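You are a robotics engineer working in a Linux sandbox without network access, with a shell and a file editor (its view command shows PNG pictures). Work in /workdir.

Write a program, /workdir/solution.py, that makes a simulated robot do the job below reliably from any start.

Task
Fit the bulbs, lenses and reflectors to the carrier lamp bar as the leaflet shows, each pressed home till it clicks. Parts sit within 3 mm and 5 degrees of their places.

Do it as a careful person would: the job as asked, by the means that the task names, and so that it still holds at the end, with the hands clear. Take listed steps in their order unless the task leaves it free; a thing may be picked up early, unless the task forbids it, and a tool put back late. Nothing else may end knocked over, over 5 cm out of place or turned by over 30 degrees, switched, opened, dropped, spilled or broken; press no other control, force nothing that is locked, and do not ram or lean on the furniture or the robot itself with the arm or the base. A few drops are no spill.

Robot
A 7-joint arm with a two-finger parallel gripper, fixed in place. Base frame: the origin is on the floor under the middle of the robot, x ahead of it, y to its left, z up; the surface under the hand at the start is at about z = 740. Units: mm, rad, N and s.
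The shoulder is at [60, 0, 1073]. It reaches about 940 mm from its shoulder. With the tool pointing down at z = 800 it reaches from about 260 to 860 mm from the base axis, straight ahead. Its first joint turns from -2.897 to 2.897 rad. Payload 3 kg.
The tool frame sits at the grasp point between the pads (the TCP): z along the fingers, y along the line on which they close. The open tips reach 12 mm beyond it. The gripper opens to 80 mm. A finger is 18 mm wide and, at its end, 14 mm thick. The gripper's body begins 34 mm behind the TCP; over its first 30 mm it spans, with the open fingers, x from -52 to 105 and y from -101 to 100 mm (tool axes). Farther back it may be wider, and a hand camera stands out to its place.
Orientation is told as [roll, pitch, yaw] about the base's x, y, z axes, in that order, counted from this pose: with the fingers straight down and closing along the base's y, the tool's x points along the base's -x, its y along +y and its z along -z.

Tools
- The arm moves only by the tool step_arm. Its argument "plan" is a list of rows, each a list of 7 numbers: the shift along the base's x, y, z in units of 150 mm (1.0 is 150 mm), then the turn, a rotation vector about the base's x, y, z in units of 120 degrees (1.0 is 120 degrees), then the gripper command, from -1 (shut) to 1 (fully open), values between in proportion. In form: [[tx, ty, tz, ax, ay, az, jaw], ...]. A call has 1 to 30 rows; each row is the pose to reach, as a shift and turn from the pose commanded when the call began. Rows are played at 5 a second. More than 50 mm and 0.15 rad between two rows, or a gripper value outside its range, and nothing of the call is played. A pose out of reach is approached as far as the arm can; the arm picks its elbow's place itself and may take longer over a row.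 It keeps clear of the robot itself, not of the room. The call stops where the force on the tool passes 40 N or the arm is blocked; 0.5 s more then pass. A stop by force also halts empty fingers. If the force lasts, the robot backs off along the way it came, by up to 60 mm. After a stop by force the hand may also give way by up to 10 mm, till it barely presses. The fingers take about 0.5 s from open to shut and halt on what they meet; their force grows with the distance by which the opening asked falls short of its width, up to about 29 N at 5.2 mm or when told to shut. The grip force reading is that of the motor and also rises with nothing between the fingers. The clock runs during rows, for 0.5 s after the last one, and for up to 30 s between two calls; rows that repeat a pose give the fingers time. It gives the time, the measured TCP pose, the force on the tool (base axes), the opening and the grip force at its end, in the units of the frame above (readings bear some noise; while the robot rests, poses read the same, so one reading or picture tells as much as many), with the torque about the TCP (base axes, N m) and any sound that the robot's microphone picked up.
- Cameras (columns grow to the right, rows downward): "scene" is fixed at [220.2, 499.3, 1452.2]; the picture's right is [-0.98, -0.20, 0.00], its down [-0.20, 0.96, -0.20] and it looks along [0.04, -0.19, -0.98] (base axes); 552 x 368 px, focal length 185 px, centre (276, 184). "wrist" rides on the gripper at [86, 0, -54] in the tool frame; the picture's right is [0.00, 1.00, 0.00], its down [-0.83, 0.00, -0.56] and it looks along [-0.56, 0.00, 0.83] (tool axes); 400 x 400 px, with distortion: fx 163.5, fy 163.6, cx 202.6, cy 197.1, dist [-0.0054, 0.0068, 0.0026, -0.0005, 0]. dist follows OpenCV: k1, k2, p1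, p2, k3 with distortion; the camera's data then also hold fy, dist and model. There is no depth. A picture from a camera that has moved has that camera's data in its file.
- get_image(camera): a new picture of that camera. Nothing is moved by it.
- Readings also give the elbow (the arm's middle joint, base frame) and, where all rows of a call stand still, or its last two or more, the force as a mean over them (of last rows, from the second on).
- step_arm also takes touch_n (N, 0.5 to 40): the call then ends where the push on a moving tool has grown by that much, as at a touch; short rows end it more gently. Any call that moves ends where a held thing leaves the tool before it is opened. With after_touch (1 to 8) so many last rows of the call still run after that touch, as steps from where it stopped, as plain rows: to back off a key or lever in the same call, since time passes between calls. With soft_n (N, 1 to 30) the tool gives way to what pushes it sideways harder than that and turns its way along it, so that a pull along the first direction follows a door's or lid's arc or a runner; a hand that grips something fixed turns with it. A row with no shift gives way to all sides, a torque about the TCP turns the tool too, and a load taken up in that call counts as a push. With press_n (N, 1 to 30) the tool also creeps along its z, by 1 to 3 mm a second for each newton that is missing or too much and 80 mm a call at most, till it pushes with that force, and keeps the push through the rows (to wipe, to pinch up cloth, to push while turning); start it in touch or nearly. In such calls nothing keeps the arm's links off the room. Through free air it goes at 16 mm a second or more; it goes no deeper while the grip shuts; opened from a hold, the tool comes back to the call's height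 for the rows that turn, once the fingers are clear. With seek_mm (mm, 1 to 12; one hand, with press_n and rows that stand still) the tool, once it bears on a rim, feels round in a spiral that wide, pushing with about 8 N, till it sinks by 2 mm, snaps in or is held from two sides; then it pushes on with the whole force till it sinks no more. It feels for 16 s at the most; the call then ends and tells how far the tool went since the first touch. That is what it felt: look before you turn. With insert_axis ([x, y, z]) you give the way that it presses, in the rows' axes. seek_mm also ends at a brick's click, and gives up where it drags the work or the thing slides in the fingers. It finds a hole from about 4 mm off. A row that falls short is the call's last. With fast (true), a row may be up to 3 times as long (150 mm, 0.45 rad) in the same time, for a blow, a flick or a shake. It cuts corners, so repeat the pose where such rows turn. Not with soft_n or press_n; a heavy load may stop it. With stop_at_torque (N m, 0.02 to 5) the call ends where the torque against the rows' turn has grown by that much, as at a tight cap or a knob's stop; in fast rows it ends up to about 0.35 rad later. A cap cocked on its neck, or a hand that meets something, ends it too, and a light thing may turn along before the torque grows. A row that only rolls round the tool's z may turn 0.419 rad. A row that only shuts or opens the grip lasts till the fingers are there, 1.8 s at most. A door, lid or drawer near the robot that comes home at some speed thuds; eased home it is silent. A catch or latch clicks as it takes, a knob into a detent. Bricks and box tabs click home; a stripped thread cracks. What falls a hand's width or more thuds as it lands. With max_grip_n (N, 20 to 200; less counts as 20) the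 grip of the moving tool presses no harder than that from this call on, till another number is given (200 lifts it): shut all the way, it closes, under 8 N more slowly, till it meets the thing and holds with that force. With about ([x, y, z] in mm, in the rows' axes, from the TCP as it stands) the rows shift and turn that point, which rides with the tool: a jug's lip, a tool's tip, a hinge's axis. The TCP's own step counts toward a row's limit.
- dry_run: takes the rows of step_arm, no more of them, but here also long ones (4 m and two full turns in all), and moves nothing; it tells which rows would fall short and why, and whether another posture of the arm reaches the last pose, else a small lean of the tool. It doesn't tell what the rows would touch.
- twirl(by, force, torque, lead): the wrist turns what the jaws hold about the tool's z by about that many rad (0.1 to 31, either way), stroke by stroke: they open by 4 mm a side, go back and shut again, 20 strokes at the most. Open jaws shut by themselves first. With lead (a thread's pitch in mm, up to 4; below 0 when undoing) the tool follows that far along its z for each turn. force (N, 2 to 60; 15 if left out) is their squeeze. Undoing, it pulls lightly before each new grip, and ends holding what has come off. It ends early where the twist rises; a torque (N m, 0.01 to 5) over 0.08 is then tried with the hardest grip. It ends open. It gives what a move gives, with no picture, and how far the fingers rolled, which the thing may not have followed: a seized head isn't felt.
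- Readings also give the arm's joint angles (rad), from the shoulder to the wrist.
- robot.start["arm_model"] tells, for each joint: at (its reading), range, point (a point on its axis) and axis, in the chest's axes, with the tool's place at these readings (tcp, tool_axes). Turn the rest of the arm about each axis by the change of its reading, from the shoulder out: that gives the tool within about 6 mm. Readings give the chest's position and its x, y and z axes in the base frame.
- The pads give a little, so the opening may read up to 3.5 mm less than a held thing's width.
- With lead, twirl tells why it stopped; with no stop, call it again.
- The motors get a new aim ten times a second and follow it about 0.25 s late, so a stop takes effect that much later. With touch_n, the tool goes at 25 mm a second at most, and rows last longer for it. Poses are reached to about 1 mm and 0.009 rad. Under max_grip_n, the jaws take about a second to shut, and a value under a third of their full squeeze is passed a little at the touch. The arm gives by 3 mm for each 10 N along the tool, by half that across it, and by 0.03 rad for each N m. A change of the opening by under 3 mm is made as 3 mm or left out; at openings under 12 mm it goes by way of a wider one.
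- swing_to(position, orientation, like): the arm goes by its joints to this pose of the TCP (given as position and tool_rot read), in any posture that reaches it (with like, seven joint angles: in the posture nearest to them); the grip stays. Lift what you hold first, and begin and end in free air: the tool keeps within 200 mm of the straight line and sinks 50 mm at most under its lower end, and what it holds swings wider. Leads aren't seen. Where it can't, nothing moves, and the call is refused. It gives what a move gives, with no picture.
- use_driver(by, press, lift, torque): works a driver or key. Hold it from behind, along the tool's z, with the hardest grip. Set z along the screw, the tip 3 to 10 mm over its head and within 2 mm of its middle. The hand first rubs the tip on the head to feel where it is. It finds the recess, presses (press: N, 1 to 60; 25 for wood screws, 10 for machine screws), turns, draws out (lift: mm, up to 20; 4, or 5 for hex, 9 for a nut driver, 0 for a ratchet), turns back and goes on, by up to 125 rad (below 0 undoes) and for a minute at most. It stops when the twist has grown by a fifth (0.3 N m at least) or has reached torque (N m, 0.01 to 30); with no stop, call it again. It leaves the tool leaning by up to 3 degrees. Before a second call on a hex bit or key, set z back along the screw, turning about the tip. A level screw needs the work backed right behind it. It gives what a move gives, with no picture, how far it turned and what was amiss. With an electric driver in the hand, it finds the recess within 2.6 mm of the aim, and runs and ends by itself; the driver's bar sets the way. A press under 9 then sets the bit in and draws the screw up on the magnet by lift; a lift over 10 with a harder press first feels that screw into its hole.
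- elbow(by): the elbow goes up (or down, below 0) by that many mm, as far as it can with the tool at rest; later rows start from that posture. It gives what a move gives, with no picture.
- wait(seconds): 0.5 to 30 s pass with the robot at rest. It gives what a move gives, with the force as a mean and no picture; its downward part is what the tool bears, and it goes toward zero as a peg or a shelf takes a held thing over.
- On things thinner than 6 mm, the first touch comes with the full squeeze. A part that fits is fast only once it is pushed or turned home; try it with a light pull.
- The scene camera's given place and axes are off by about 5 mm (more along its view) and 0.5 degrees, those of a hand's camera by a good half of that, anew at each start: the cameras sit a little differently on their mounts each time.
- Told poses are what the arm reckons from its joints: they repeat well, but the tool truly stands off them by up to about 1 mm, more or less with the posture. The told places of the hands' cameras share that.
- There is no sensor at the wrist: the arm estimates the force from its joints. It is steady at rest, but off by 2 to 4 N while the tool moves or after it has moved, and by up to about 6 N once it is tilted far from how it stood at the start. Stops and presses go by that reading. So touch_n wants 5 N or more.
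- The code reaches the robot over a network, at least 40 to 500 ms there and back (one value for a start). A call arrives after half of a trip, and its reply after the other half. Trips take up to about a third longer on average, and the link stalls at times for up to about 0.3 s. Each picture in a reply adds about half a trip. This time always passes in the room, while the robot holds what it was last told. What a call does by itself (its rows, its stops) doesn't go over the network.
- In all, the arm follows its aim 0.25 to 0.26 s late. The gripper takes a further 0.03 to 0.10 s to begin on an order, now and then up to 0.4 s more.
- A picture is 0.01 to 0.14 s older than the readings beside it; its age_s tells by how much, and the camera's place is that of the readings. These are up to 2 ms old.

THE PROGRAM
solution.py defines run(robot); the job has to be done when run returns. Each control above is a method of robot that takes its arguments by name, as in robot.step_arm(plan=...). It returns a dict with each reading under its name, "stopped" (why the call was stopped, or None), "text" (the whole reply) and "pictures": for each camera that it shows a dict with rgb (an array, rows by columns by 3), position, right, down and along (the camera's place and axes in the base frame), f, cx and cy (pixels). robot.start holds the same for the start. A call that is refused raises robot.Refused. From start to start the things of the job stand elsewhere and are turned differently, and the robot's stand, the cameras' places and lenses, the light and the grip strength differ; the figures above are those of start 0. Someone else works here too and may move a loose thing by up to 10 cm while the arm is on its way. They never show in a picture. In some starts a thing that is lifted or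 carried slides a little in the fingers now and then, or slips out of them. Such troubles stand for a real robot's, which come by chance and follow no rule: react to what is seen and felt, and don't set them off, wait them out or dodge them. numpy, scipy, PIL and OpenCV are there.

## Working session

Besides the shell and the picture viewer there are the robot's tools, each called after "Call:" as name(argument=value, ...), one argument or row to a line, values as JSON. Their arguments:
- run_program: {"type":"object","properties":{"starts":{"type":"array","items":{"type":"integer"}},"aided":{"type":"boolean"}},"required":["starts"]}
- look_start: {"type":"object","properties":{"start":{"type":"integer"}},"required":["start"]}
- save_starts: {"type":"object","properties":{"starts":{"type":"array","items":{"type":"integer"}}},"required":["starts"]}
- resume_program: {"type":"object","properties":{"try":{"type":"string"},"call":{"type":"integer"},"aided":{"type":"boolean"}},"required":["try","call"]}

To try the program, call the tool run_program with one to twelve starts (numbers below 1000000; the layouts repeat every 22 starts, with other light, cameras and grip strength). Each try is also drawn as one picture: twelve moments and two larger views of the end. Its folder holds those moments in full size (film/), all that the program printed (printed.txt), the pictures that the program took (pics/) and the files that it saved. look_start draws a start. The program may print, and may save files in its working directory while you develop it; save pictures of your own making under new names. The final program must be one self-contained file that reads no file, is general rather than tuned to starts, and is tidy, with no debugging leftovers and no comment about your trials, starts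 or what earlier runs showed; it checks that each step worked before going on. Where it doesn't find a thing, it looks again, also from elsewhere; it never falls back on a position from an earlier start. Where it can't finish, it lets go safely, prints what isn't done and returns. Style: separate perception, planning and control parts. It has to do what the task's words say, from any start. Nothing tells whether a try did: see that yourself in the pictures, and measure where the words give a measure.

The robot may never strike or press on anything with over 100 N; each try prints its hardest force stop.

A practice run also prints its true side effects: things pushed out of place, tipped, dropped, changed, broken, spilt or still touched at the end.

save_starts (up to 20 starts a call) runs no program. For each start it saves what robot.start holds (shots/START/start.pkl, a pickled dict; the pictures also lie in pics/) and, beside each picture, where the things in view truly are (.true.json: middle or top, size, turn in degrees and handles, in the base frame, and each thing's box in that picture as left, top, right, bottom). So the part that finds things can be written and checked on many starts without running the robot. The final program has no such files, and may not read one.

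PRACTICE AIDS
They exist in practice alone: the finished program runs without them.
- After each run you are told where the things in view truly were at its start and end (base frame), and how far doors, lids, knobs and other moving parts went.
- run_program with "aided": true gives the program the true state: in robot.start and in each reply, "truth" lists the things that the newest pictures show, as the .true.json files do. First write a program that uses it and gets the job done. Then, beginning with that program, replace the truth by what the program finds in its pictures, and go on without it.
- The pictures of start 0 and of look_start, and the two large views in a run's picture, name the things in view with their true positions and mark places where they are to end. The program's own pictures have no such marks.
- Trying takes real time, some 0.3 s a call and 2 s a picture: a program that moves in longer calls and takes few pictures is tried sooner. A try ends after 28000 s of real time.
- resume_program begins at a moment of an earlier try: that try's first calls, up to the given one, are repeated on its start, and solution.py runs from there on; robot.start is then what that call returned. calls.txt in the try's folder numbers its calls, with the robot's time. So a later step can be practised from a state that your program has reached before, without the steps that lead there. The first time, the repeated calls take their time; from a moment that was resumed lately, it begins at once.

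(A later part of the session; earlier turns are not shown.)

```bash
cd /workdir && cat src/c_planning.py
```

```text
# ======================================================================================
# Planning
# ======================================================================================

class Kinematics:
    """The arm's model; every method takes many postures at once."""

    def __init__(self, start):
        model = start["arm_model"]
        chest = Pose(np.array(start["chest position"], float), np.array(start["chest axes"], float).T)
        self.at = np.array(model["at"], float)
        self.low, self.high = np.array(model["range"], float).T
        self.low[3] = max(self.low[3], 0.45)    # with a straighter elbow the reach shrinks again
        self.points = chest(model["point"])
        axes = np.array(model["axis"], float) @ chest.R.T
        self.axes = axes / np.linalg.norm(axes, axis=1)[:, None]
        self.tool = chest @ Pose(np.array(model["tcp"], float), turn(turn_of(np.array(model["tool_axes"], float).T)))
        self.shoulder = self.points[0]

    def forward(self, joints):
        """The tool's places and axes, and each joint's point and axis."""
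        R, shift = np.tile(np.eye(3), (len(joints), 1, 1)), np.zeros((len(joints), 3))
        points, axes = np.empty((2, len(joints), 7, 3))
        for j in range(7):
            points[:, j], axes[:, j] = R @ self.points[j] + shift, R @ self.axes[j]
            angle, cross = (joints[:, j] - self.at[j])[:, None, None], np.cross(np.eye(3), self.axes[j])
            R = R @ (np.eye(3) + np.sin(angle) * cross + (1 - np.cos(angle)) * (cross @ cross))
            shift = points[:, j] - R @ self.points[j]
        return R @ self.tool.p + shift, R @ self.tool.R, points, axes

    def pose(self, joints):
        p, R, _, _ = self.forward(joints[None])
        return Pose(p[0], R[0])

    def solve(self, p, R, seeds, easing=0):
        """Postures near the seeds and whether each reaches its pose; easing rounds draw them off the joints' ends."""
        joints = seeds.copy()
        middle, half = (self.low + self.high) / 2, (self.high - self.low) / 2
        for k in range(easing + 10):
            at, facing, points, axes = self.forward(joints)
            miss = np.c_[(p - at) / 300, turn_of(R @ facing.transpose(0, 2, 1))]
            slopes = np.concatenate([np.cross(axes, at[:, None] - points) / 300, axes], axis=2)
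            inverse = slopes @ np.linalg.inv(slopes.transpose(0, 2, 1) @ slopes + 1e-3 * np.eye(6))
            spread = (joints - middle) / half
            ease = -0.15 * (3 * spread ** 7 + spread * [0, 0, 1.5, 0, 0.1, 0, 0]) * (k < easing)
            step = ease + (inverse @ (miss - (ease[:, None] @ slopes)[:, 0])[..., None])[..., 0]
            step /= np.maximum(1, abs(step).max(1) / 0.35)[:, None]
            joints = np.clip(joints + step, self.low + 0.1, self.high - 0.1)
        return joints, np.linalg.norm(miss, axis=1) < 0.003

    def seeds(self, p, R, wrist):
        """First guesses with the elbow up and the wrist's two bending joints as given."""
        joints = np.tile([0.0, 0.7, 0.0, 1.9, *wrist, 0.0], (len(p), 1))
        joints[:, 0] = np.arctan2(p[:, 1] - self.shoulder[1], p[:, 0] - self.shoulder[0])
        left = self.forward(joints)[1].transpose(0, 2, 1) @ R
        middle = (self.low[6] + self.high[6]) / 2
        joints[:, 6] = middle + wrap(np.arctan2(left[:, 1, 0] - left[:, 0, 1], left[:, 0, 0] + left[:, 1, 1]) - middle)
        return joints

    def strain(self, joints):
        """A cost for postures near the joints' ends, with the elbow swung out or the wrist turned over."""
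        margin = np.minimum(joints - self.low, self.high - joints)
        return 12 * np.square(np.maximum(0.45 - margin, 0)).sum(1) + 0.4 * abs(joints[:, 2]) + 0.1 * abs(joints[:, 4])


def box_skin(low, high, spacing=7.0):
    """Points on the faces of a box."""
    lines = [np.linspace(a, b, int(np.ceil((b - a) / spacing)) + 1) for a, b in zip(low, high)]
    points = np.array(list(itertools.product(*lines)))
    return points[np.any(np.isclose(points, low) | np.isclose(points, high), axis=1)]


BODY_CORNERS = np.vstack([box_corners(*box) for box in BODY_BOXES])
BODY_SKIN = np.vstack([box_skin(*box) for box in BODY_BOXES])
FINGER_SKIN = np.vstack([box_skin(*box, 5.0) for box in finger_boxes(0.0)])


def finger_skin(opening):
    half = len(FINGER_SKIN) // 2
    return FINGER_SKIN + np.repeat([[0, -opening / 2, 0], [0, opening / 2, 0]], half, axis=0)


def finger_depth(facing, opening):
    """How far the lowest corner of the fingers lies under the TCP."""
    return float(-(finger_skin(opening) @ facing[2]).min())


def clears_table(facing, height, opening):
    """Whether the hand is clear of the table with the TCP at this height over it."""
    return height + (BODY_CORNERS @ facing[2]).min() > 4.5 and height > finger_depth(facing, opening) + 1


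def clearance(points, solids, limit=30.0):
    """The least distance from the points to the solids, up to the limit."""
    low, high = points.min(0), points.max(0)
    least = limit
    for solid in solids:
        if np.linalg.norm(solid.middle - np.clip(solid.middle, low, high)) < solid.radius + limit:
            least = min(least, float((solid.normals @ points.T - solid.offsets[:, None]).max(0).min()))
    return least


@dataclass(frozen=True, eq=False)
class Load:
    """A part in the hand."""
    kind: Kind
    pose: Pose              # in the tool frame
    width: float            # between the pads
    rough: bool = False     # the pads may also hold it askew, at another width
    lie: np.ndarray = field(default_factory=lambda: np.eye(3))  # how it is turned when it is laid down

    def fills(self, gap):
        """Whether it is what holds the pads this far apart."""
        return gap > 5 if self.rough else -4.5 < gap - self.width < 2.5

    def skin(self):
        half = np.array(self.kind.size) / 2
        return self.pose(box_skin(-half, half, 10.0))


@dataclass(frozen=True, eq=False)
class Reach:
    """A pose of the hand for some work, and the way to it: down from a hover pose."""
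    pose: Pose
    opening: float
    cost: float
    load: Load = None           # what the hand will hold, or holds
    hover: Pose = None
    posture: np.ndarray = None  # at the hover pose


def cheapest_first(reaches):
    return sorted(reaches, key=lambda reach: reach.cost)


PITCHES = (0, -10, 10, -20, 20, -30, 30, 40, 48)    # of the hand near the table, in degrees


class Planner:
    """Chooses grasps, views and routes that the arm reaches without touching anything."""

    GAP = 3.0           # least distance from the hand to a thing
    CRUISE = 64.0       # least height over the table on the way, so that a lens passes under
    RELEASE = 12.0      # how far the fingers open to leave a part on the table

    def __init__(self, kinematics, scene):
        self.kinematics, self.scene = kinematics, scene

    # ---- Clearance and reach ----

    def room(self, pose, opening, solids):
        """The hand's clearance at work; the fingertips alone may come close to what lies under them."""
        body, fingers = pose(BODY_SKIN), pose(finger_skin(opening))
        if fingers[:, 2].min() < self.scene.table + 0.9 or body[:, 2].min() < self.scene.table + 4:
            return -1.0
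        return min(clearance(body, solids, 14.0), clearance(fingers + 2.5 * UP, solids, 14.0))

    def arm_room(self, joints):
        """The clearance of wrist and forearm from the low things on the table, and from the tall ones."""
        p, R, points, _ = self.kinematics.forward(joints)
        balls = [(p - R[:, :, 2] * back, radius) for back, radius in ((130, 50), (180, 55), (240, 58))]
        balls += [(points[:, 4] + t * (points[:, 3] - points[:, 4]), radius)
                  for t, radius in ((0, 70), (0.25, 90), (0.6, 75), (1, 80))]
        middles, radii = np.array([middle for middle, _ in balls]), np.array([[radius] for _, radius in balls])
        lenses = [part.solid() for part in self.scene.loose if part.kind.family == "lens"]
        distances = [solid.distance(middles) for solid in self.scene.leaflet_solids() + self.scene.fitted_solids() + lenses]
        return (np.min(distances + [middles[..., 2] - self.scene.table - SOCKET_TOP], axis=0) - radii).min(0)

    def hover_over(self, pose, skin):
        """The lowest pose straight above from which the hand can travel."""
        points, solids = pose(skin), self.scene.solids()
        rise = max(0.0, self.scene.table + self.CRUISE + 4 - points[:, 2].min())
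        while rise < 160 and clearance(points + rise * UP, solids) < 18:
            rise += 8
        return pose.shifted(rise * UP)

    def hand_skin(self, opening, load=None):
        return np.vstack([BODY_SKIN, finger_skin(opening)] + ([load.skin()] if load else []))

    def postures(self, poses, now):
        """For each pose the best posture and its cost, which is infinite where there is none."""
        p, R = np.array([pose.p for pose in poses]), np.array([pose.R for pose in poses])
        seeds = [self.kinematics.seeds(p, R, wrist) for wrist in ((0, 0.8), (1.7, 0.7), (-1.7, 0.7), (0, -0.3))]
        seeds.append(np.tile(now, (len(p), 1)))
        joints, reached = self.kinematics.solve(np.vstack([p] * len(seeds)), np.vstack([R] * len(seeds)),
                                                np.vstack(seeds), easing=30)
        cost = self.kinematics.strain(joints) + 0.25 * np.linalg.norm(joints - now, axis=1)
        cost = np.where(reached & (self.arm_room(joints) > 5), cost, np.inf).reshape(len(seeds), -1)
        return joints.reshape(len(seeds), -1, 7)[cost.argmin(0), np.arange(len(p))], cost.min(0)

    def choose(self, options, now, solids, accept=None, gap=GAP, patience=200):
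        """The best of these reaches that is clear, within reach and accepted, with its hover pose; or None.

        The options come cheapest first; no more than patience of them are put to accept.
        """
        clear = (replace(option, cost=option.cost + 0.15 * (14 - room))
                 for option in options if (room := self.room(option.pose, option.opening, solids)) >= gap)
        while some := list(itertools.islice(clear, 40)):
            joints, costs = self.postures([option.pose for option in some], now)
            for i in np.argsort(costs + [option.cost for option in some])[:np.isfinite(costs).sum()]:
                hover = self.hover_over(some[i].pose, self.hand_skin(some[i].opening, some[i].load))
                posture, reached = self.kinematics.solve(hover.p[None], hover.R[None], joints[i][None], easing=6)
                reach = replace(some[i], hover=hover, posture=posture[0])
                if reached[0] and (accept is None or accept(reach)):
                    return reach
                if (patience := patience - 1) == 0:
                    return None
        return None

    # ---- Routes ----

    def route(self, start, goal, opening, load):
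        """Postures to swing through from start to goal, or None."""
        skin, solids = self.hand_skin(opening, load)[::2], self.scene.solids()

        def rooms(joints):
            p, R, _, _ = self.kinematics.forward(joints)
            clouds = [skin @ facing.T + at for at, facing in zip(p, R)]
            return np.minimum(self.arm_room(joints) + 10, [
                min(clearance(cloud, solids), cloud[:, 2].min() - self.scene.table - self.CRUISE + 15) for cloud in clouds])

        def passable(a, b):
            joints = np.linspace(a, b, int(abs(b - a).max() / 0.05) + 3)
            p = self.kinematics.forward(joints)[0]
            strays = np.linalg.norm(p - np.linspace(p[0], p[-1], len(p)), axis=1).max()
            sinks = min(p[0, 2], p[-1, 2]) - p[:, 2].min()
            return strays < 130 and sinks < 35 and rooms(joints).min() >= need

        def between(a, b, depth):
            if passable(a, b):
                return [b]
            if depth == 0:
                return None
            ends = self.kinematics.forward(np.array([a, b]))[0] - self.kinematics.shoulder
            middle = (a + b) / 2
            azimuth = bearing(ends[0]) + wrap(bearing(ends[1]) - bearing(ends[0])) / 2
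            radius, height = np.hypot(ends[:, 0], ends[:, 1]).mean(), ends[:, 2].max()
            places = np.array([self.kinematics.shoulder + max(radius - pull, 420) * heading(azimuth) + (height + rise) * UP
                               for rise, pull in ((15, 0), (50, 30), (100, 70), (170, 140))])
            vias, _ = self.kinematics.solve(places, self.kinematics.pose(middle).R[None], np.tile(middle, (len(places), 1)))
            for via in vias[rooms(vias) >= need]:
                first = between(a, via, depth - 1)
                second = first and between(via, b, depth - 1)
                if second:
                    return first + second
            return None

        need = min(13.0, rooms(np.array([start, goal])).min() - 3)
        return next(filter(None, (between(start, goal, depth) for depth in range(4))), None)

    # ---- Views ----

    def outward(self, point):
        return bearing(point - self.kinematics.shoulder)

    def view(self, options, now):
        """The best of these (camera place, tool axes, cost) as a reach, or None."""
        skin, solids = self.hand_skin(80.0), self.scene.solids()

        def free(pose):
            points = pose(skin)
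            return clearance(points, solids) > 20 and points[:, 2].min() > self.scene.table + self.CRUISE + 4

        reaches = cheapest_first(Reach(Pose(eye - R @ CAMERA_AT, R), 80.0, cost) for eye, R, cost in options)
        return self.choose((reach for reach in reaches if free(reach.pose)), now, solids)

    def view_from_above(self, point, now, height=165.0, unlike=None):
        """A view of this place, from as nearly straight above as the arm can; turned well away from the pose unlike."""
        out, options = self.outward(point), []
        for back, higher, swing, tip in itertools.product((0, 50, 110, 190), (0, 60), range(-150, 151, 30), (20, 8)):
            eye = np.array([*point[:2], self.scene.table + height + higher]) - back * heading(out)
            slant = np.arctan2(back, height + higher)
            pitch = deg(tip + 8) - slant * np.cos(deg(swing))
            R = hand_axes(out + deg(swing), pitch, -slant * np.sin(deg(swing)) * 0.5)
            if unlike is None or np.linalg.norm(turn_of(R @ unlike.R.T)) > deg(70):
                options.append((eye, R, back / 25 + higher / 40 + abs(swing) / 400))
        return self.view(options, now)

    def view_at(self, point, yaw, pitch, distance, now):
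        """A view with this place in the middle of the picture, from about this direction."""
        options = []
        for swing, tip, farther in itertools.product((0, -15, 15, -30, 30), (0, -8, 8, -16), (0, 40, 90)):
            R = hand_axes(yaw + deg(swing), pitch + deg(tip))
            options.append((point - R @ CAMERA_ALONG * (distance + farther), R, abs(swing) / 8 + abs(tip) / 4 + farther / 20))
        return self.view(options, now)

    def views_round(self, point, distance, now):
        """Slanting views of this place from as many sides as the arm reaches."""
        out = self.outward(point)
        return filter(None, (self.view_at(point, out + deg(swing), deg(-6), distance, now) for swing in (-90, 0, 90, 180)))

    # ---- Grasps ----

    def grasp(self, part, facing, offset, height, width, cost, play, rough=False):
        """A grasp with the TCP so far off the part's middle and so high, or as low as the fingertips allow."""
        spot, opening = part.pose([*offset, 0]), min(80.0, width + play)
        height = max(height, finger_depth(facing, max(opening, width + self.RELEASE)) + 1.5)
        pose = Pose(np.array([*spot[:2], part.floor + height]), facing)
        # The closing pads turn the part square to them.
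        squared = about_z(wrap(bearing(facing[:, 1]) - part.pose.yaw, np.pi / 2)) @ part.pose.R
        held = Pose(spot - squared @ [*offset, 0], squared)
        return Reach(pose, opening, cost, Load(part.kind, pose.inverse() @ held, width, rough))

    def fitting_grasps(self, part):
        """Grasps from which the part can be fitted."""
        kind, yaw = part.kind, part.pose.yaw
        if kind.family == "bulb":
            # The hand leans over the glass, so that a quarter turn stands the bulb on its stem.
            return [self.grasp(part, hand_axes(yaw, deg(pitch)), (max(8.0, BULB_GRIP - kind.seat), 0), 0, kind.size[1],
                               abs(pitch - 45) / 6 + (18 - play) / 8, play)
                    for pitch, play in itertools.product((45, 41, 49), (18, 11))]
        if kind.family == "lens":
            return [self.grasp(part, hand_axes(yaw + swing, deg(pitch)), (0, 0), height, kind.size[1],
                               abs(pitch) / 10 + (height - 36) / 20 + (24 - play) / 10, play)
                    for swing, pitch, height, play in itertools.product((0, np.pi), (0, -12, 12), (36, 45), (24, 12))]
        return [self.grasp(part, hand_axes(deg(swing)), (0, 0), 14.5, kind.size[1], (20 - play) / 10, play)
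                for swing, play in itertools.product(range(0, 360, 15), (20, 10))]

    def usual_grasp(self, kind, lie=np.eye(3)):
        """The best grasp for what comes next, for a part that lies like this with room all round."""
        part = Part(kind, Pose(self.scene.bar.p + kind.depth(lie) * UP, lie))
        return cheapest_first(self.righting_grasps(part) if kind.turns_needed(lie) else self.fitting_grasps(part))[0]

    def moving_grasps(self, part, cramped=False):
        """Grasps that serve to lay the part elsewhere; with cramped, also those that hold it less surely."""
        kind, yaw = part.kind, part.pose.yaw
        length, width, height = kind.size
        if part.upset:
            return self.righting_grasps(part)
        if kind.family == "reflector":
            ways, heights = [(swing, (0, 0), width, 0.0, 14) for swing in range(0, 360, 15)], (0,)
        elif kind.family == "bulb":
            # Pads that close askew turn the bulb as they meet it.
            ways = [(swing + askew, (along, 0), width, abs(askew) / 8 + (6 - along) / 6, play + abs(askew) * 0.35)
                    for swing in (0, 180) for askew in (0, -20, 20, -40, 40) for along in (6, 0) for play in (14, 8)]
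            ways += [(swing + askew, (0, aside), length, 4 + abs(aside) / 4 + abs(askew) / 12, play)
                     for swing in (90, 270) for askew in (0, -25, 25) for aside in (0, -5, 5) for play in (12, 7)]
            heights = (0, height / 2 + 8)
        else:
            inset = length / 2 - 18
            ways = [(swing + askew, (along, 0), width, abs(askew) / 8 + abs(along) / 30, 26 if askew else 18)
                    for swing in ((0, 90, 180, 270) if length == width else (0, 180))
                    for askew in (0, -20, 20) for along in ((0,) if length == width else (0, -inset, inset))]
            heights = (36, 44)
        grasps = [self.grasp(part, hand_axes(yaw + deg(swing), deg(pitch)), offset, z, span,
                             cost + abs(pitch) / 20 + z / 40 - play / 30, play, rough=True)
                  for (swing, offset, span, cost, play), pitch, z in itertools.product(ways, PITCHES, heights)]
        return grasps + self.slanting_grasps(part) if cramped and kind.family == "bulb" else grasps

    def slanting_grasps(self, part):
        """Grasps of a bulb from any side, also with the hand leaning sideways."""
        corners, grasps = np.vstack([part.kind.shell, *part.kind.cap]), []
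        for swing, pitch, roll, aside in itertools.product(range(0, 360, 10), PITCHES, (0, -11, 11), (0, -4, 4)):
            facing = hand_axes(part.pose.yaw + deg(swing), deg(pitch), deg(roll))
            ahead, across = heading(deg(swing)), heading(deg(swing + 90))
            extent = corners @ across
            offset = (3 * ahead[0] + aside) * ahead + (extent.min() + extent.max()) / 2 * across
            cost = 6 + 3 * abs(np.sin(deg(2 * swing))) + abs(pitch) / 20 + abs(roll) / 8 + abs(aside) / 3
            width = part.kind.size[0 if abs(across[0]) > 0.71 else 1]
            grasps.append(self.grasp(part, facing, offset[:2], 0, width, cost, np.ptp(extent) + 6 - width, rough=True))
        return grasps

    def righting_grasps(self, part):
        """Grasps with which an upset cover can be laid upright, or else nearer to that."""
        kind, grasps = part.kind, []
        for lie, pitch in itertools.product(kind.lies(), range(-39, 61, 3)):
            hold = self.hold_on(kind, lie.T @ hand_axes(0.0, deg(pitch)))
            turns, width = kind.turns_needed(lie), kind.size[2 if abs(lie[1, 2]) > 0.5 else 1]
            if hold is None or turns > kind.turns_needed(part.pose.R):
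                continue
            pose = part.pose @ hold
            down, roll = -pose.R[2, 2], abs(pose.R[2, 1])
            if (down > 0.47 and roll < 0.7 and clears_table(pose.R, pose.p[2] - self.scene.table, width)
                    and clears_table(lie @ hold.R, kind.depth(lie) + lie[2] @ hold.p, width)):
                cost = 10 * turns + 4 * roll + 4 * (2 - down - np.cos(deg(pitch)))
                grasps += [Reach(pose, min(80.0, width + play), cost - play / 10, Load(kind, hold.inverse(), width, True, lie))
                           for play in (24, 13)]
        return grasps

    @staticmethod
    def hold_on(kind, facing):
        """The hand's pose in a cover's frame, on the side that it comes from; None if the pads would find no hold."""
        back = -facing[:, 2]
        side = np.sign(back) * (abs(back) > 0.25)
        if kind.family == "reflector":
            return Pose(np.array([2.5 * back[0], 2.5 * back[1], 11 * side[2]]), facing)
        if abs(facing[2, 1]) < 0.5:
            return Pose(side * (np.array(kind.size) / 2 - 14), facing)
        # One pad lies across the open side, where only a corner of the rim bears it.
        return Pose(side * (np.array(kind.size) / 2 - 3.5), facing) if abs(back[:2]).min() > 0.5 else None

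    def pick(self, part, grasps, now, without=(), accept=None, gap=GAP, patience=200):
        """The best of these grasps, or None."""
        own = [part.solid()]
        sparing = (grasp for grasp in cheapest_first(grasps) if clearance(grasp.pose(BODY_SKIN), own) > 2)
        return self.choose(sparing, now, self.scene.solids(without=(part, *without)), accept, gap, patience)

    def pick_to_fit(self, part, side, now):
        """The best grasp with which the part can be taken and fitted as it lies, or None."""
        if part.upset:
            return None
        return self.pick(part, self.fitting_grasps(part), now, patience=12,
                         accept=lambda grasp: self.fitting(grasp.load, side, grasp.posture, (part,)))

    # ---- Placings ----

    def fitting(self, load, side, now, without=()):
        """The reach that puts a held part in its place on the bar, or None."""
        place = self.scene.place(load.kind, side)
        swings = (0, 180) if load.kind.family == "lens" else range(0, 360, 10)
        options = [Reach(Pose(place.p, about_z(deg(swing)) @ place.R) @ load.pose.inverse(), load.width + 8, 0.0, load)
                   for swing in swings]
        return self.choose(options, now, self.scene.solids(without))

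    def free_poses(self, load, near, avoid, solids):
        """Poses in which a held part may be laid on the table, with their costs, cheapest first."""
        kind = load.kind
        spots = self.scene.spots + kind.depth(load.lie) * UP
        radius = np.hypot(*(spots - self.kinematics.shoulder)[:, :2].T)
        free = np.min([solid.distance(spots) for solid in solids], axis=0) - kind.size[0] / 2
        cost = np.linalg.norm(spots - near, axis=1) / 200 + abs(radius - 560) / 80 - np.minimum(free, 60) / 25
        if avoid is not None:
            cost += 4 * ramp(-self.scene.bar_solids()[0].distance(spots), -120, -60)
            free[np.linalg.norm(spots - avoid, axis=1) < 190] = 0
        usable = np.flatnonzero((free > 12) & (radius > 340) & (radius < 780))
        for i, swing in itertools.product(usable[np.argsort(cost[usable])], range(-150, 181, 30)):
            yield Pose(spots[i], about_z(self.outward(spots[i]) + deg(swing)) @ load.lie), cost[i]

    def laying(self, load, now, near, ready=False, avoid=None, without=()):
        """The reach that lays a held part on a free spot of the table, or None.

        With ready, the usual grasp can take it from there; with avoid, it lies well off that place and the bar.
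        """
        solids = self.scene.solids(without)

        def holding(load, opening, poses):
            return (Reach(pose @ load.pose.inverse(), opening, cost, load) for pose, cost in poses)

        def lay_at(poses):
            return self.choose(holding(load, load.width + self.RELEASE, poses), now, solids)

        def lay_for(grasp):
            return lay_at([(grasp.pose @ grasp.load.pose, 0.0)])

        poses = self.free_poses(load, near, avoid, solids)
        if not ready:
            return lay_at(poses)
        usual = self.usual_grasp(load.kind, load.lie)
        grasp = self.choose(holding(usual.load, usual.opening, poses), now, solids, lay_for, gap=6.5, patience=60)
        return grasp and lay_for(grasp)

    def dragging(self, part, now):
        """The reach that sets the shut fingertips on a far cover, and the shift that brings it nearer; or None."""
        solids, out = self.scene.solids(without=(part,)), self.outward(part.pose.p)
        half = np.array(part.kind.size) / 2
        skin = part.pose(box_skin(-half, half, 10.0))
        need = min(10.0, clearance(skin, solids) - 1)

        def free_shift(way):
            blocked = (run for run in range(10, 80, 10) if clearance(skin + run * way, solids) < need)
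            return (next(blocked, 80) - 10) * way

        def gain(shift):
            return -shift @ heading(out)

        def pressing(shift):
            """Reaches that press so far back on the top that it slides rather than tips over its leading edge."""
            way = shift / np.linalg.norm(shift)
            ahead = (half[:2] / (abs(way @ part.pose.R)[:2] + 1e-9)).min()
            spot = part.pose.p + half[2] * UP - max(0.0, 0.94 * part.kind.size[2] - ahead) * way
            for swing, lean, spin in itertools.product((0, -20, 20), (25, 35, 45, 55), range(0, 360, 30)):
                facing = hand_axes(out + deg(swing), -deg(lean)) @ about_z(deg(spin))
                corners = FINGER_SKIN @ facing.T
                tip = corners[corners[:, 2] < corners[:, 2].min() + 1].mean(0)
                yield Reach(Pose(spot - tip, facing), 0.0, lean / 30 + abs(np.sin(deg(spin))))

        shifts = [free_shift(-heading(out + deg(swing))) for swing in range(-60, 61, 15)]
        for shift in sorted((shift for shift in shifts if gain(shift) > 15), key=gain, reverse=True):
            reach = self.choose(cheapest_first(pressing(shift)), now, solids, lambda reach: all(
                self.room(reach.pose.shifted(t * shift), 0.0, solids) >= self.GAP for t in (0.25, 0.5, 0.75, 1.0)))
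            if reach is not None:
                return reach, shift
        return None

    def touching(self, point, now):
        """The reach that sets the shut fingertips upright on this place of the bar, or None."""
        options = [Reach(Pose(point + FINGER_TIP * UP, hand_axes(self.outward(point) + deg(swing))), 0.0, abs(swing) / 90)
                   for swing in range(-90, 91, 30)]
        return self.choose(cheapest_first(options), now, self.scene.leaflet_solids())
```

```bash
cd /workdir && cat src/d_control.py src/z_dev.py; cat exp_slip.py
```

```text
# ======================================================================================
# Control
# ======================================================================================

class Trouble(Exception):
    """A move did not go as planned."""


class Arm:
    """The robot's calls and its latest readings."""

    def __init__(self, robot):
        self.robot = robot
        self.opening = 80.0     # as asked
        self.clicks = 0
        self._read(robot.start)

    def _read(self, reply):
        facing = Rotation.from_euler("xyz", reply["tool_rot"]).as_matrix() @ FINGERS_DOWN
        self.pose = Pose(np.array(reply["position"], float), facing)
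        self.joints = np.array(reply["joint angles"], float)
        self.force = np.array(reply["wrist_force"], float)
        self.width = float(reply["gripper_width"])
        self.stopped = reply.get("stopped")
        self.clicks += any(sound in str(reply.get("heard", "")) for sound in ("snap", "click"))
        return reply

    def shift(self, vector, rotation=np.zeros(3), step=30.0, rest=0, **options):
        """Move along a straight line, with rest rows at its end."""
        count = max(1, int(np.ceil(max(np.linalg.norm(vector) / step, np.linalg.norm(rotation) / 0.12))))
        stride = np.r_[np.asarray(vector) / 150, np.asarray(rotation) / deg(120)] / count
        jaw = float(np.clip(self.opening / 40 - 1, -1, 1))
        while count > 0:
            rows = [[*(k * stride).tolist(), jaw] for k in range(1, min(count, 30 - rest) + 1)]
            count -= len(rows)
            self._read(self.robot.step_arm(plan=rows + rows[-1:] * (rest if count == 0 else 0), **options))
            if self.stopped:
                return

    def line(self, goal, **options):
        """Go straight to a pose; as the move is reckoned from the readings, it also trims a remaining error."""
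        self.shift(goal.p - self.pose.p, turn_of(goal.R @ self.pose.R.T), **options)

    def swing(self, pose, posture):
        """Go by the joints; False if the robot refuses."""
        angles = Rotation.from_matrix(pose.R @ FINGERS_DOWN).as_euler("xyz")
        try:
            self._read(self.robot.swing_to(position=pose.p.tolist(), orientation=angles.tolist(), like=posture.tolist()))
        except self.robot.Refused:
            return False
        return True

    def jaws(self, opening):
        if opening != self.opening:
            self.opening = opening
            self.shift(np.zeros(3), rest=1)

    def picture(self):
        self._read(self.robot.wait(seconds=0.5))
        return View(self.robot.get_image(camera="wrist")["pictures"]["wrist"], self.pose, self.width)


class Hand:
    """Guarded moves and skills; each checks its outcome and raises Trouble if that is wrong."""

    FIRM = 34.0     # the hardest push on a part, N
    GIVE = 0.45     # how far the arm gives, mm per N
    EARLY = 0.8     # how far over a surface a light touch of the upright fingertips ends

    def __init__(self, arm, planner):
        self.arm, self.planner, self.scene = arm, planner, planner.scene
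        self.load = None

    # ---- Moving about ----

    def check_load(self):
        """Make sure that the part is still held; else it is taken to lie somewhere under the hand."""
        if self.load is not None and not self.load.fills(self.arm.width):
            kind, spot, self.load = self.load.kind, self.arm.pose(self.load.pose.p), None
            self.scene.loose.append(Part(kind, self.scene.upright(kind, spot), doubt=FALLEN))
            raise Trouble(f"the {kind.name} has slipped out of the fingers")

    def travel(self, reach):
        """Swing to the hover pose of a reach."""
        arm, kinematics = self.arm, self.planner.kinematics
        route = self.planner.route(arm.joints, reach.posture, max(arm.width, arm.opening), self.load)
        if route is None:
            raise Trouble("no free way for the arm")
        for posture in route:
            if not arm.swing(kinematics.pose(posture), posture):
                for between in np.linspace(arm.joints, posture, 5)[1:]:
                    if not arm.swing(kinematics.pose(between), between):
                        arm.line(kinematics.pose(between))
                    if arm.stopped:
                        break
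            self.check_load()
            if arm.stopped or np.linalg.norm(arm.pose.p - kinematics.pose(posture).p) > 15:
                raise Trouble("the arm was held up on its way")

    def lower(self, goal, step=5.0, touch=7.0):
        """Go down to a pose until something bears the hand; gives the height that is left."""
        for _ in range(5):
            height = self.arm.pose.p[2]
            self.arm.line(goal, step=step, touch_n=touch)
            self.check_load()
            if not self.arm.stopped or height - self.arm.pose.p[2] < 0.5:
                break
        return float(self.arm.pose.p[2] - goal.p[2])

    def feel_down(self, pose, beyond, touch=5.0):
        """Creep down to a pose and a little beyond it; gives the height over the pose at which that ended."""
        return self.lower(pose.shifted(-beyond * UP), step=1.0, touch=touch) - beyond

    def lower_freely(self, goal):
        """Go down to a pose that should be clear, and settle there."""
        if self.lower(goal) > 2.5 or np.linalg.norm(self.arm.pose.p - goal.p) > 6:
            raise Trouble("the hand met something on its way down")
        self.settle(goal)

    def settle(self, goal):
        for _ in range(2):
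            if np.linalg.norm(self.arm.pose.p - goal.p) > 0.6:
                self.arm.line(goal, rest=1)

    def rise(self):
        """Go straight up until the hand is free to travel."""
        skin = self.planner.hand_skin(self.arm.width, self.load)
        rise = self.planner.hover_over(self.arm.pose, skin).p - self.arm.pose.p
        if rise[2] > 2:
            self.arm.shift(rise + 2 * UP, step=14.0)
        self.check_load()

    def look(self, reach):
        self.travel(reach)
        self.arm.jaws(80.0)
        return self.arm.picture().mount(self.scene.mount)

    # ---- Taking and laying down ----

    def take(self, part, grasp):
        """Grip a part and lift it. It is looked at once more from just above, as it may have been moved."""
        arm, goal = self.arm, grasp.pose
        self.travel(grasp)
        arm.jaws(grasp.opening)
        if not part.upset and has_moved(arm.picture().mount(self.scene.mount), part):
            raise Trouble(f"the {part.kind.name} is not where it was")
        part.doubt = NUDGED
        way_up = UP - goal.R[2, 1] * goal.R[:, 1]   # between the pads
        if abs(goal.R[2, 1]) > 0.05:
            self.lower_freely(goal.shifted((5 + 0.7 * part.kind.size[1]) * way_up))
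        self.lower_freely(goal.shifted(4 * way_up))
        gap = goal.p[2] - finger_depth(goal.R, grasp.opening) - part.floor
        if gap < 3.5:
            # The fingertips come close to the surface, so they feel for its true height first.
            goal = goal.shifted(np.clip(self.feel_down(goal.shifted(-gap * UP), 4.0), -3, 3) * UP)
        self.settle(goal)
        arm.jaws(0.0)
        if not grasp.load.fills(arm.width):
            raise Trouble(f"the {part.kind.name} is not between the fingers")
        self.load = replace(grasp.load, pose=grasp.load.pose.shifted((goal.p - arm.pose.p) @ arm.pose.R * [1, 0, 1]))
        self.scene.loose.remove(part)
        self.rise()

    def let_go(self, play):
        """Open the fingers by this much and go up."""
        self.arm.jaws(min(80.0, max(self.load.width, self.arm.width) + play))
        self.load = None
        self.rise()

    def lay(self, reach):
        """Lay the held part on the table; gives it as it should lie there."""
        self.travel(reach)
        self.lower(reach.pose.shifted(8 * UP))
        if self.feel_down(reach.pose, 10.0) < -8.5:
            raise Trouble("no table was felt under the part")
        part = Part(self.load.kind, reach.pose @ self.load.pose)
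        self.scene.loose.append(part)
        self.let_go(Planner.RELEASE)
        return part

    def touch(self, reach):
        """Set the shut fingertips on a surface; gives how much higher than expected it is."""
        self.travel(reach)
        self.arm.jaws(0.0)
        self.lower(reach.pose.shifted(10 * UP))
        height = self.feel_down(reach.pose, 8.0)
        if abs(height) > 6.5:
            raise Trouble("the fingertips did not find the surface where it was seen")
        return height

    def drag(self, part, reach, shift):
        """Press lightly on a cover and draw it over the table."""
        self.touch(reach)
        self.arm.shift(-7.0 * self.GIVE * UP)
        self.arm.shift(shift, step=5.0, touch_n=20.0)
        part.pose, part.doubt = part.pose.shifted(shift), NUDGED
        self.rise()

    # ---- Fitting ----

    def seek(self, width):
        """Feel round for the way in; True once the part has sunk or is held from the sides."""
        self.arm.shift(np.zeros(3), rest=2, press_n=14.0, seek_mm=width, insert_axis=[0.0, 0.0, -1.0])
        self.check_load()
        return "sank" in (self.arm.stopped or "")

    def push(self):
        """Push down, harder step by step, until it clicks or the push is firm; then take the push back."""
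        arm, clicks = self.arm, self.arm.clicks
        idle, aim = arm.force[2], arm.pose.p[2]
        for _ in range(16):
            missing = self.FIRM - (arm.force[2] - idle)
            if arm.clicks > clicks or missing < 2:
                break
            step = min(2.2, missing * self.GIVE)
            arm.shift(-step * UP, rest=1)
            aim = arm.pose.p[2] if arm.stopped else aim - step
        arm.shift(max(0.0, arm.pose.p[2] - aim - 1.0) * UP, rest=1)

    def insert(self, seat):
        """Set the held part on its place and press it home till it clicks."""
        arm, clicks = self.arm, self.arm.clicks
        self.lower(seat.shifted(18 * UP))
        self.settle(seat.shifted(18 * UP))
        entered = self.feel_down(seat, 4.0, touch=9.0) < 4.0 or arm.clicks > clicks or self.seek(4.0) or self.seek(7.0)
        if entered and arm.clicks == clicks:
            self.push()
        if arm.clicks == clicks:
            raise Trouble(f"the {self.load.kind.name} did not click, {arm.pose.p[2] - seat.p[2]:.1f} mm over its seat")


# ---- dev only ----
import pickle, time, traceback
_LOG = open('log.txt', 'w', buffering=1)
_print = print
def _l(*a): _print(*a, file=_LOG)
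_r = lambda v, n=1: np.round(np.asarray(v, float), n).tolist()
_STD = {'stopped','text','time_s','position','tool_rot','wrist_force','moment','gripper_width','grasp_force','joint angles','elbow',"joints allow a turn about the tool's z of",'chest position','chest axes','truth','pictures','mean force','stops so far'}
class _Spy:
    def __init__(s, robot): s.r = robot; s.start = robot.start; s.Refused = robot.Refused; s.n = 0; s.job = None; s.t = 0; s.truth = None
    def __getattr__(s, name):
        def call(**kw):
            s.n += 1
            try: d = getattr(s.r, name)(**kw)
            except s.r.Refused as e: _l('  #%d' % s.n, name, 'REFUSED', str(e)[:200]); raise
            if name == 'get_image': d = {**s.last, **d}
            s.last = d; s.t = d['time_s']; ex = {k: v for k, v in d.items() if k not in _STD}
            if name == 'get_image':
                c = dict(d['pictures'][kw['camera']]); c['p'] = np.array(d['position']); c['R'] = Rotation.from_euler('xyz', d['tool_rot']).as_matrix() @ FINGERS_DOWN
                c['truth'] = s.truth = d.get('truth'); c['width'] = d['gripper_width']; j = s.job; c['joints'] = d['joint angles']
                if j and j.scene:
                    sc = j.scene; f = lambda p: (p.p, p.R)
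                    c['scene'] = dict(bar=f(sc.bar), mount=sc.mount, leaflet=sc.leaflet and (f(sc.leaflet[0]), sc.leaflet[1]), blocks=[f(b) for b in sc.blocks], loose=[(p.kind.name, f(p.pose), p.quality, p.detail, 0, p.upset, p.doubt) for p in sc.loose], fitted=[(k.name, x) for k, x in sc.fitted], load=j.hand and j.hand.load and (j.hand.load.kind.name, f(j.hand.load.pose), j.hand.load.width))
                pickle.dump(c, open('p_%04d.pkl' % s.n, 'wb')); _l('  #%d pic' % s.n)
            elif name != 'wait':
                o = {k: v for k, v in kw.items() if k not in ('plan', 'position', 'orientation', 'like')}
                w = 'by %s' % _r(np.array(kw['plan'][-1][:3]) * 150) if 'plan' in kw else 'dq %.2f' % abs(np.array(d['joint angles']) - kw.get('like', 0)).max()
                _l('  #%d %.0fs' % (s.n, s.t), name[:5], w, o or '', 'p', d['position'], 'F', d['wrist_force'], 'w', d['gripper_width'], 'q', _r(d['joint angles']), (d['stopped'] or '')[:70], ex or '')
            return d
        return call
def _wrap(cls, name, after=None):
    f = getattr(cls, name)
    def g(self, *a, **k):
        _l('>', name, *[(x.kind.name, _r(x.pose.p), round(np.degrees(x.pose.yaw)), 'q%.2f' % x.quality) if isinstance(x, Part) else x.name if isinstance(x, Kind) else ('cost %.1f' % x.cost, _r(x.pose.p), 'z', _r(x.pose.R[:, 2], 2), x.opening) if isinstance(x, Reach) else _r(x.p) if isinstance(x, Pose) else x if isinstance(x, (int, float)) else '' for x in a])
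        try: r = f(self, *a, **k)
        except Trouble as e: _l('! TROUBLE in', name, e, 'call', SPY.n); raise
        if after: after(self, r, *a)
        return r
    setattr(cls, name, g)
def _true(kind, p):
    T = [t for t in SPY.truth or [] if kind.name in t['name']]
    return min(T, key=lambda t: np.linalg.norm(t['centre'] - p)) if T else None
def _insp(job, ok, part):
    t = _true(part.kind, part.pose.p)
    _l('= inspect', ok, part.kind.name, _r(part.pose.p), 'q%.2f' % part.quality, t and ('err', _r(part.pose.p - t['centre']), round(np.degrees(wrap(part.pose.yaw - deg(t['yaw']), np.pi))), t['tilt']))
def _held(tag):
    def f(hand, *a):
        if AIDED and hand.load:
            hand.arm.picture(); p = hand.arm.pose @ hand.load.pose; t = _true(hand.load.kind, p.p)
            _l('= held', tag, hand.load.kind.name, t and (_r((t['centre'] - p.p) @ hand.arm.pose.R), 'world', _r(t['centre'] - p.p), 'tilt', t['tilt']))
    return f
def _surv(job, r):
    sc = job.scene; _l('= survey bar', _r(sc.bar.p), _r(np.degrees(sc.bar.yaw)), 'mount', _r(sc.mount[:3]), 'leaflet', _r(sc.leaflet[0].p, 0), round(sc.leaflet[1]), 'blocks', len(sc.blocks), [(p.kind.name, round(p.quality, 2)) for p in sc.loose])
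def _bar(job, r):
    T = [t for t in SPY.truth or [] if 'carrier' in t['name']]; b = job.scene.bar
    _l('= bar', _r(b.p[:2]), _r(np.degrees(b.yaw), 2), T and ('err', _r((b.p - T[0]['centre']) @ b.R)[:2], _r(np.degrees(wrap(b.yaw - deg(T[0]['yaw']))), 2)), len(job.scene.loose))
for _n in ('move_part', 'make_ready', 'search', 'free_hand', 'fit', 'clear_away', 'confirm'): _wrap(Job, _n)
def _exam(job, pose, part):
    t = _true(part.kind, (pose or part.pose).p)
    _l('= examine', part.kind.name, pose and (_r(job.scene.bar.local(pose.p), 0), 'tilt', round(np.degrees(np.arccos(np.clip(pose.R[2, 2], -1, 1))))), t and ('true', t['tilt'], _r((pose or part.pose).p - t['centre'], 0)))
_wrap(Job, 'examine', _exam); _wrap(Hand, 'touch', lambda h, r, *a: _l('= touch %.1f' % r, 'tip %.1f' % (h.arm.pose.p[2] - FINGER_TIP - BAR_TOP - 740)))
_wrap(Job, 'inspect', _insp); _wrap(Job, 'survey', _surv); _wrap(Job, 'check_bar', _bar)
_wrap(Hand, 'take', _held('lifted')); _wrap(Hand, 'travel', _held('moved')); _wrap(Hand, 'lay'); _wrap(Hand, 'drag'); _wrap(Hand, 'seek'); _wrap(Hand, 'push')
_wrap(Hand, 'feel_down', lambda h, r, *a: _l('= felt %.1f' % r))
_wrap(Hand, 'insert', lambda h, r, *a: _l('= insert', h.load and h.load.kind.name, 'off', _r(h.arm.pose.p - a[0].p)))
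def print(*a): _l('* ', *a)
_init = Job.__init__
def _ji(self, robot): _init(self, robot); robot.job = self
Job.__init__ = _ji
_run = run
def run(robot):
    global SPY, AIDED
    SPY = _Spy(robot); AIDED = robot.start.get('truth') is not None; t = time.process_time()
    try: globals().get('experiment', _run)(SPY)
    except Exception: _l(traceback.format_exc()); _print(traceback.format_exc()[-200:])
    _print(len(SPY.job.scene.fitted), 'fitted; calls', SPY.n, 'sim %.0f' % SPY.t, 'cpu %.0f' % (time.process_time() - t))


def experiment(robot):
    """covers only; each is let fall once near the bar's edge, to practise the recovery"""
    job = Job(robot); job.survey(); sc, pl, hand, arm = job.scene, job.planner, job.hand, job.arm
    rng = np.random.default_rng(int(robot.start['pictures']['wrist']['rgb'].sum()) % 100000)
    take, todo = hand.take, []
    def dropping(part, grasp):
        take(part, grasp)
        if not todo or part.kind is not todo[0]: return
        todo.pop(); kind = part.kind; fr = job.facing_frame()
        for _ in range(30):
            x, y = rng.uniform(-270, 270), -rng.uniform(15, 62)
            spot = sc.bar([x, 0, 0]) + fr.R[:, 1] * y
            if any(flat_distance(spot, sc.place(k, s).p) < 90 for k, s in sc.fitted if k.family == 'lens'): continue
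            opts = [Reach(Pose(spot + (kind.size[2] / 2 + 40) * UP, about_z(rng.uniform(0, 6.3))) @ hand.load.pose.inverse(), 80.0, 0.0, hand.load) for _ in range(12)]
            reach = pl.choose(opts, arm.joints, [])
            if reach: break
        hand.travel(reach); arm.shift(rng.uniform(0, 20) * UP); arm.jaws(80.0); arm.jaws(0.0)
        _l('* DROP', kind.name, round(x), round(y)); hand.check_load()
    hand.take = dropping
    steps = STEPS[6:]; steps = [steps[i] for i in rng.permutation(6)[:4]]
    for kind, side in steps:
        todo[:] = [kind]
        try: job.fit(kind, side)
        except Trouble as e: print('GAVE UP', e); job.give_up()
```

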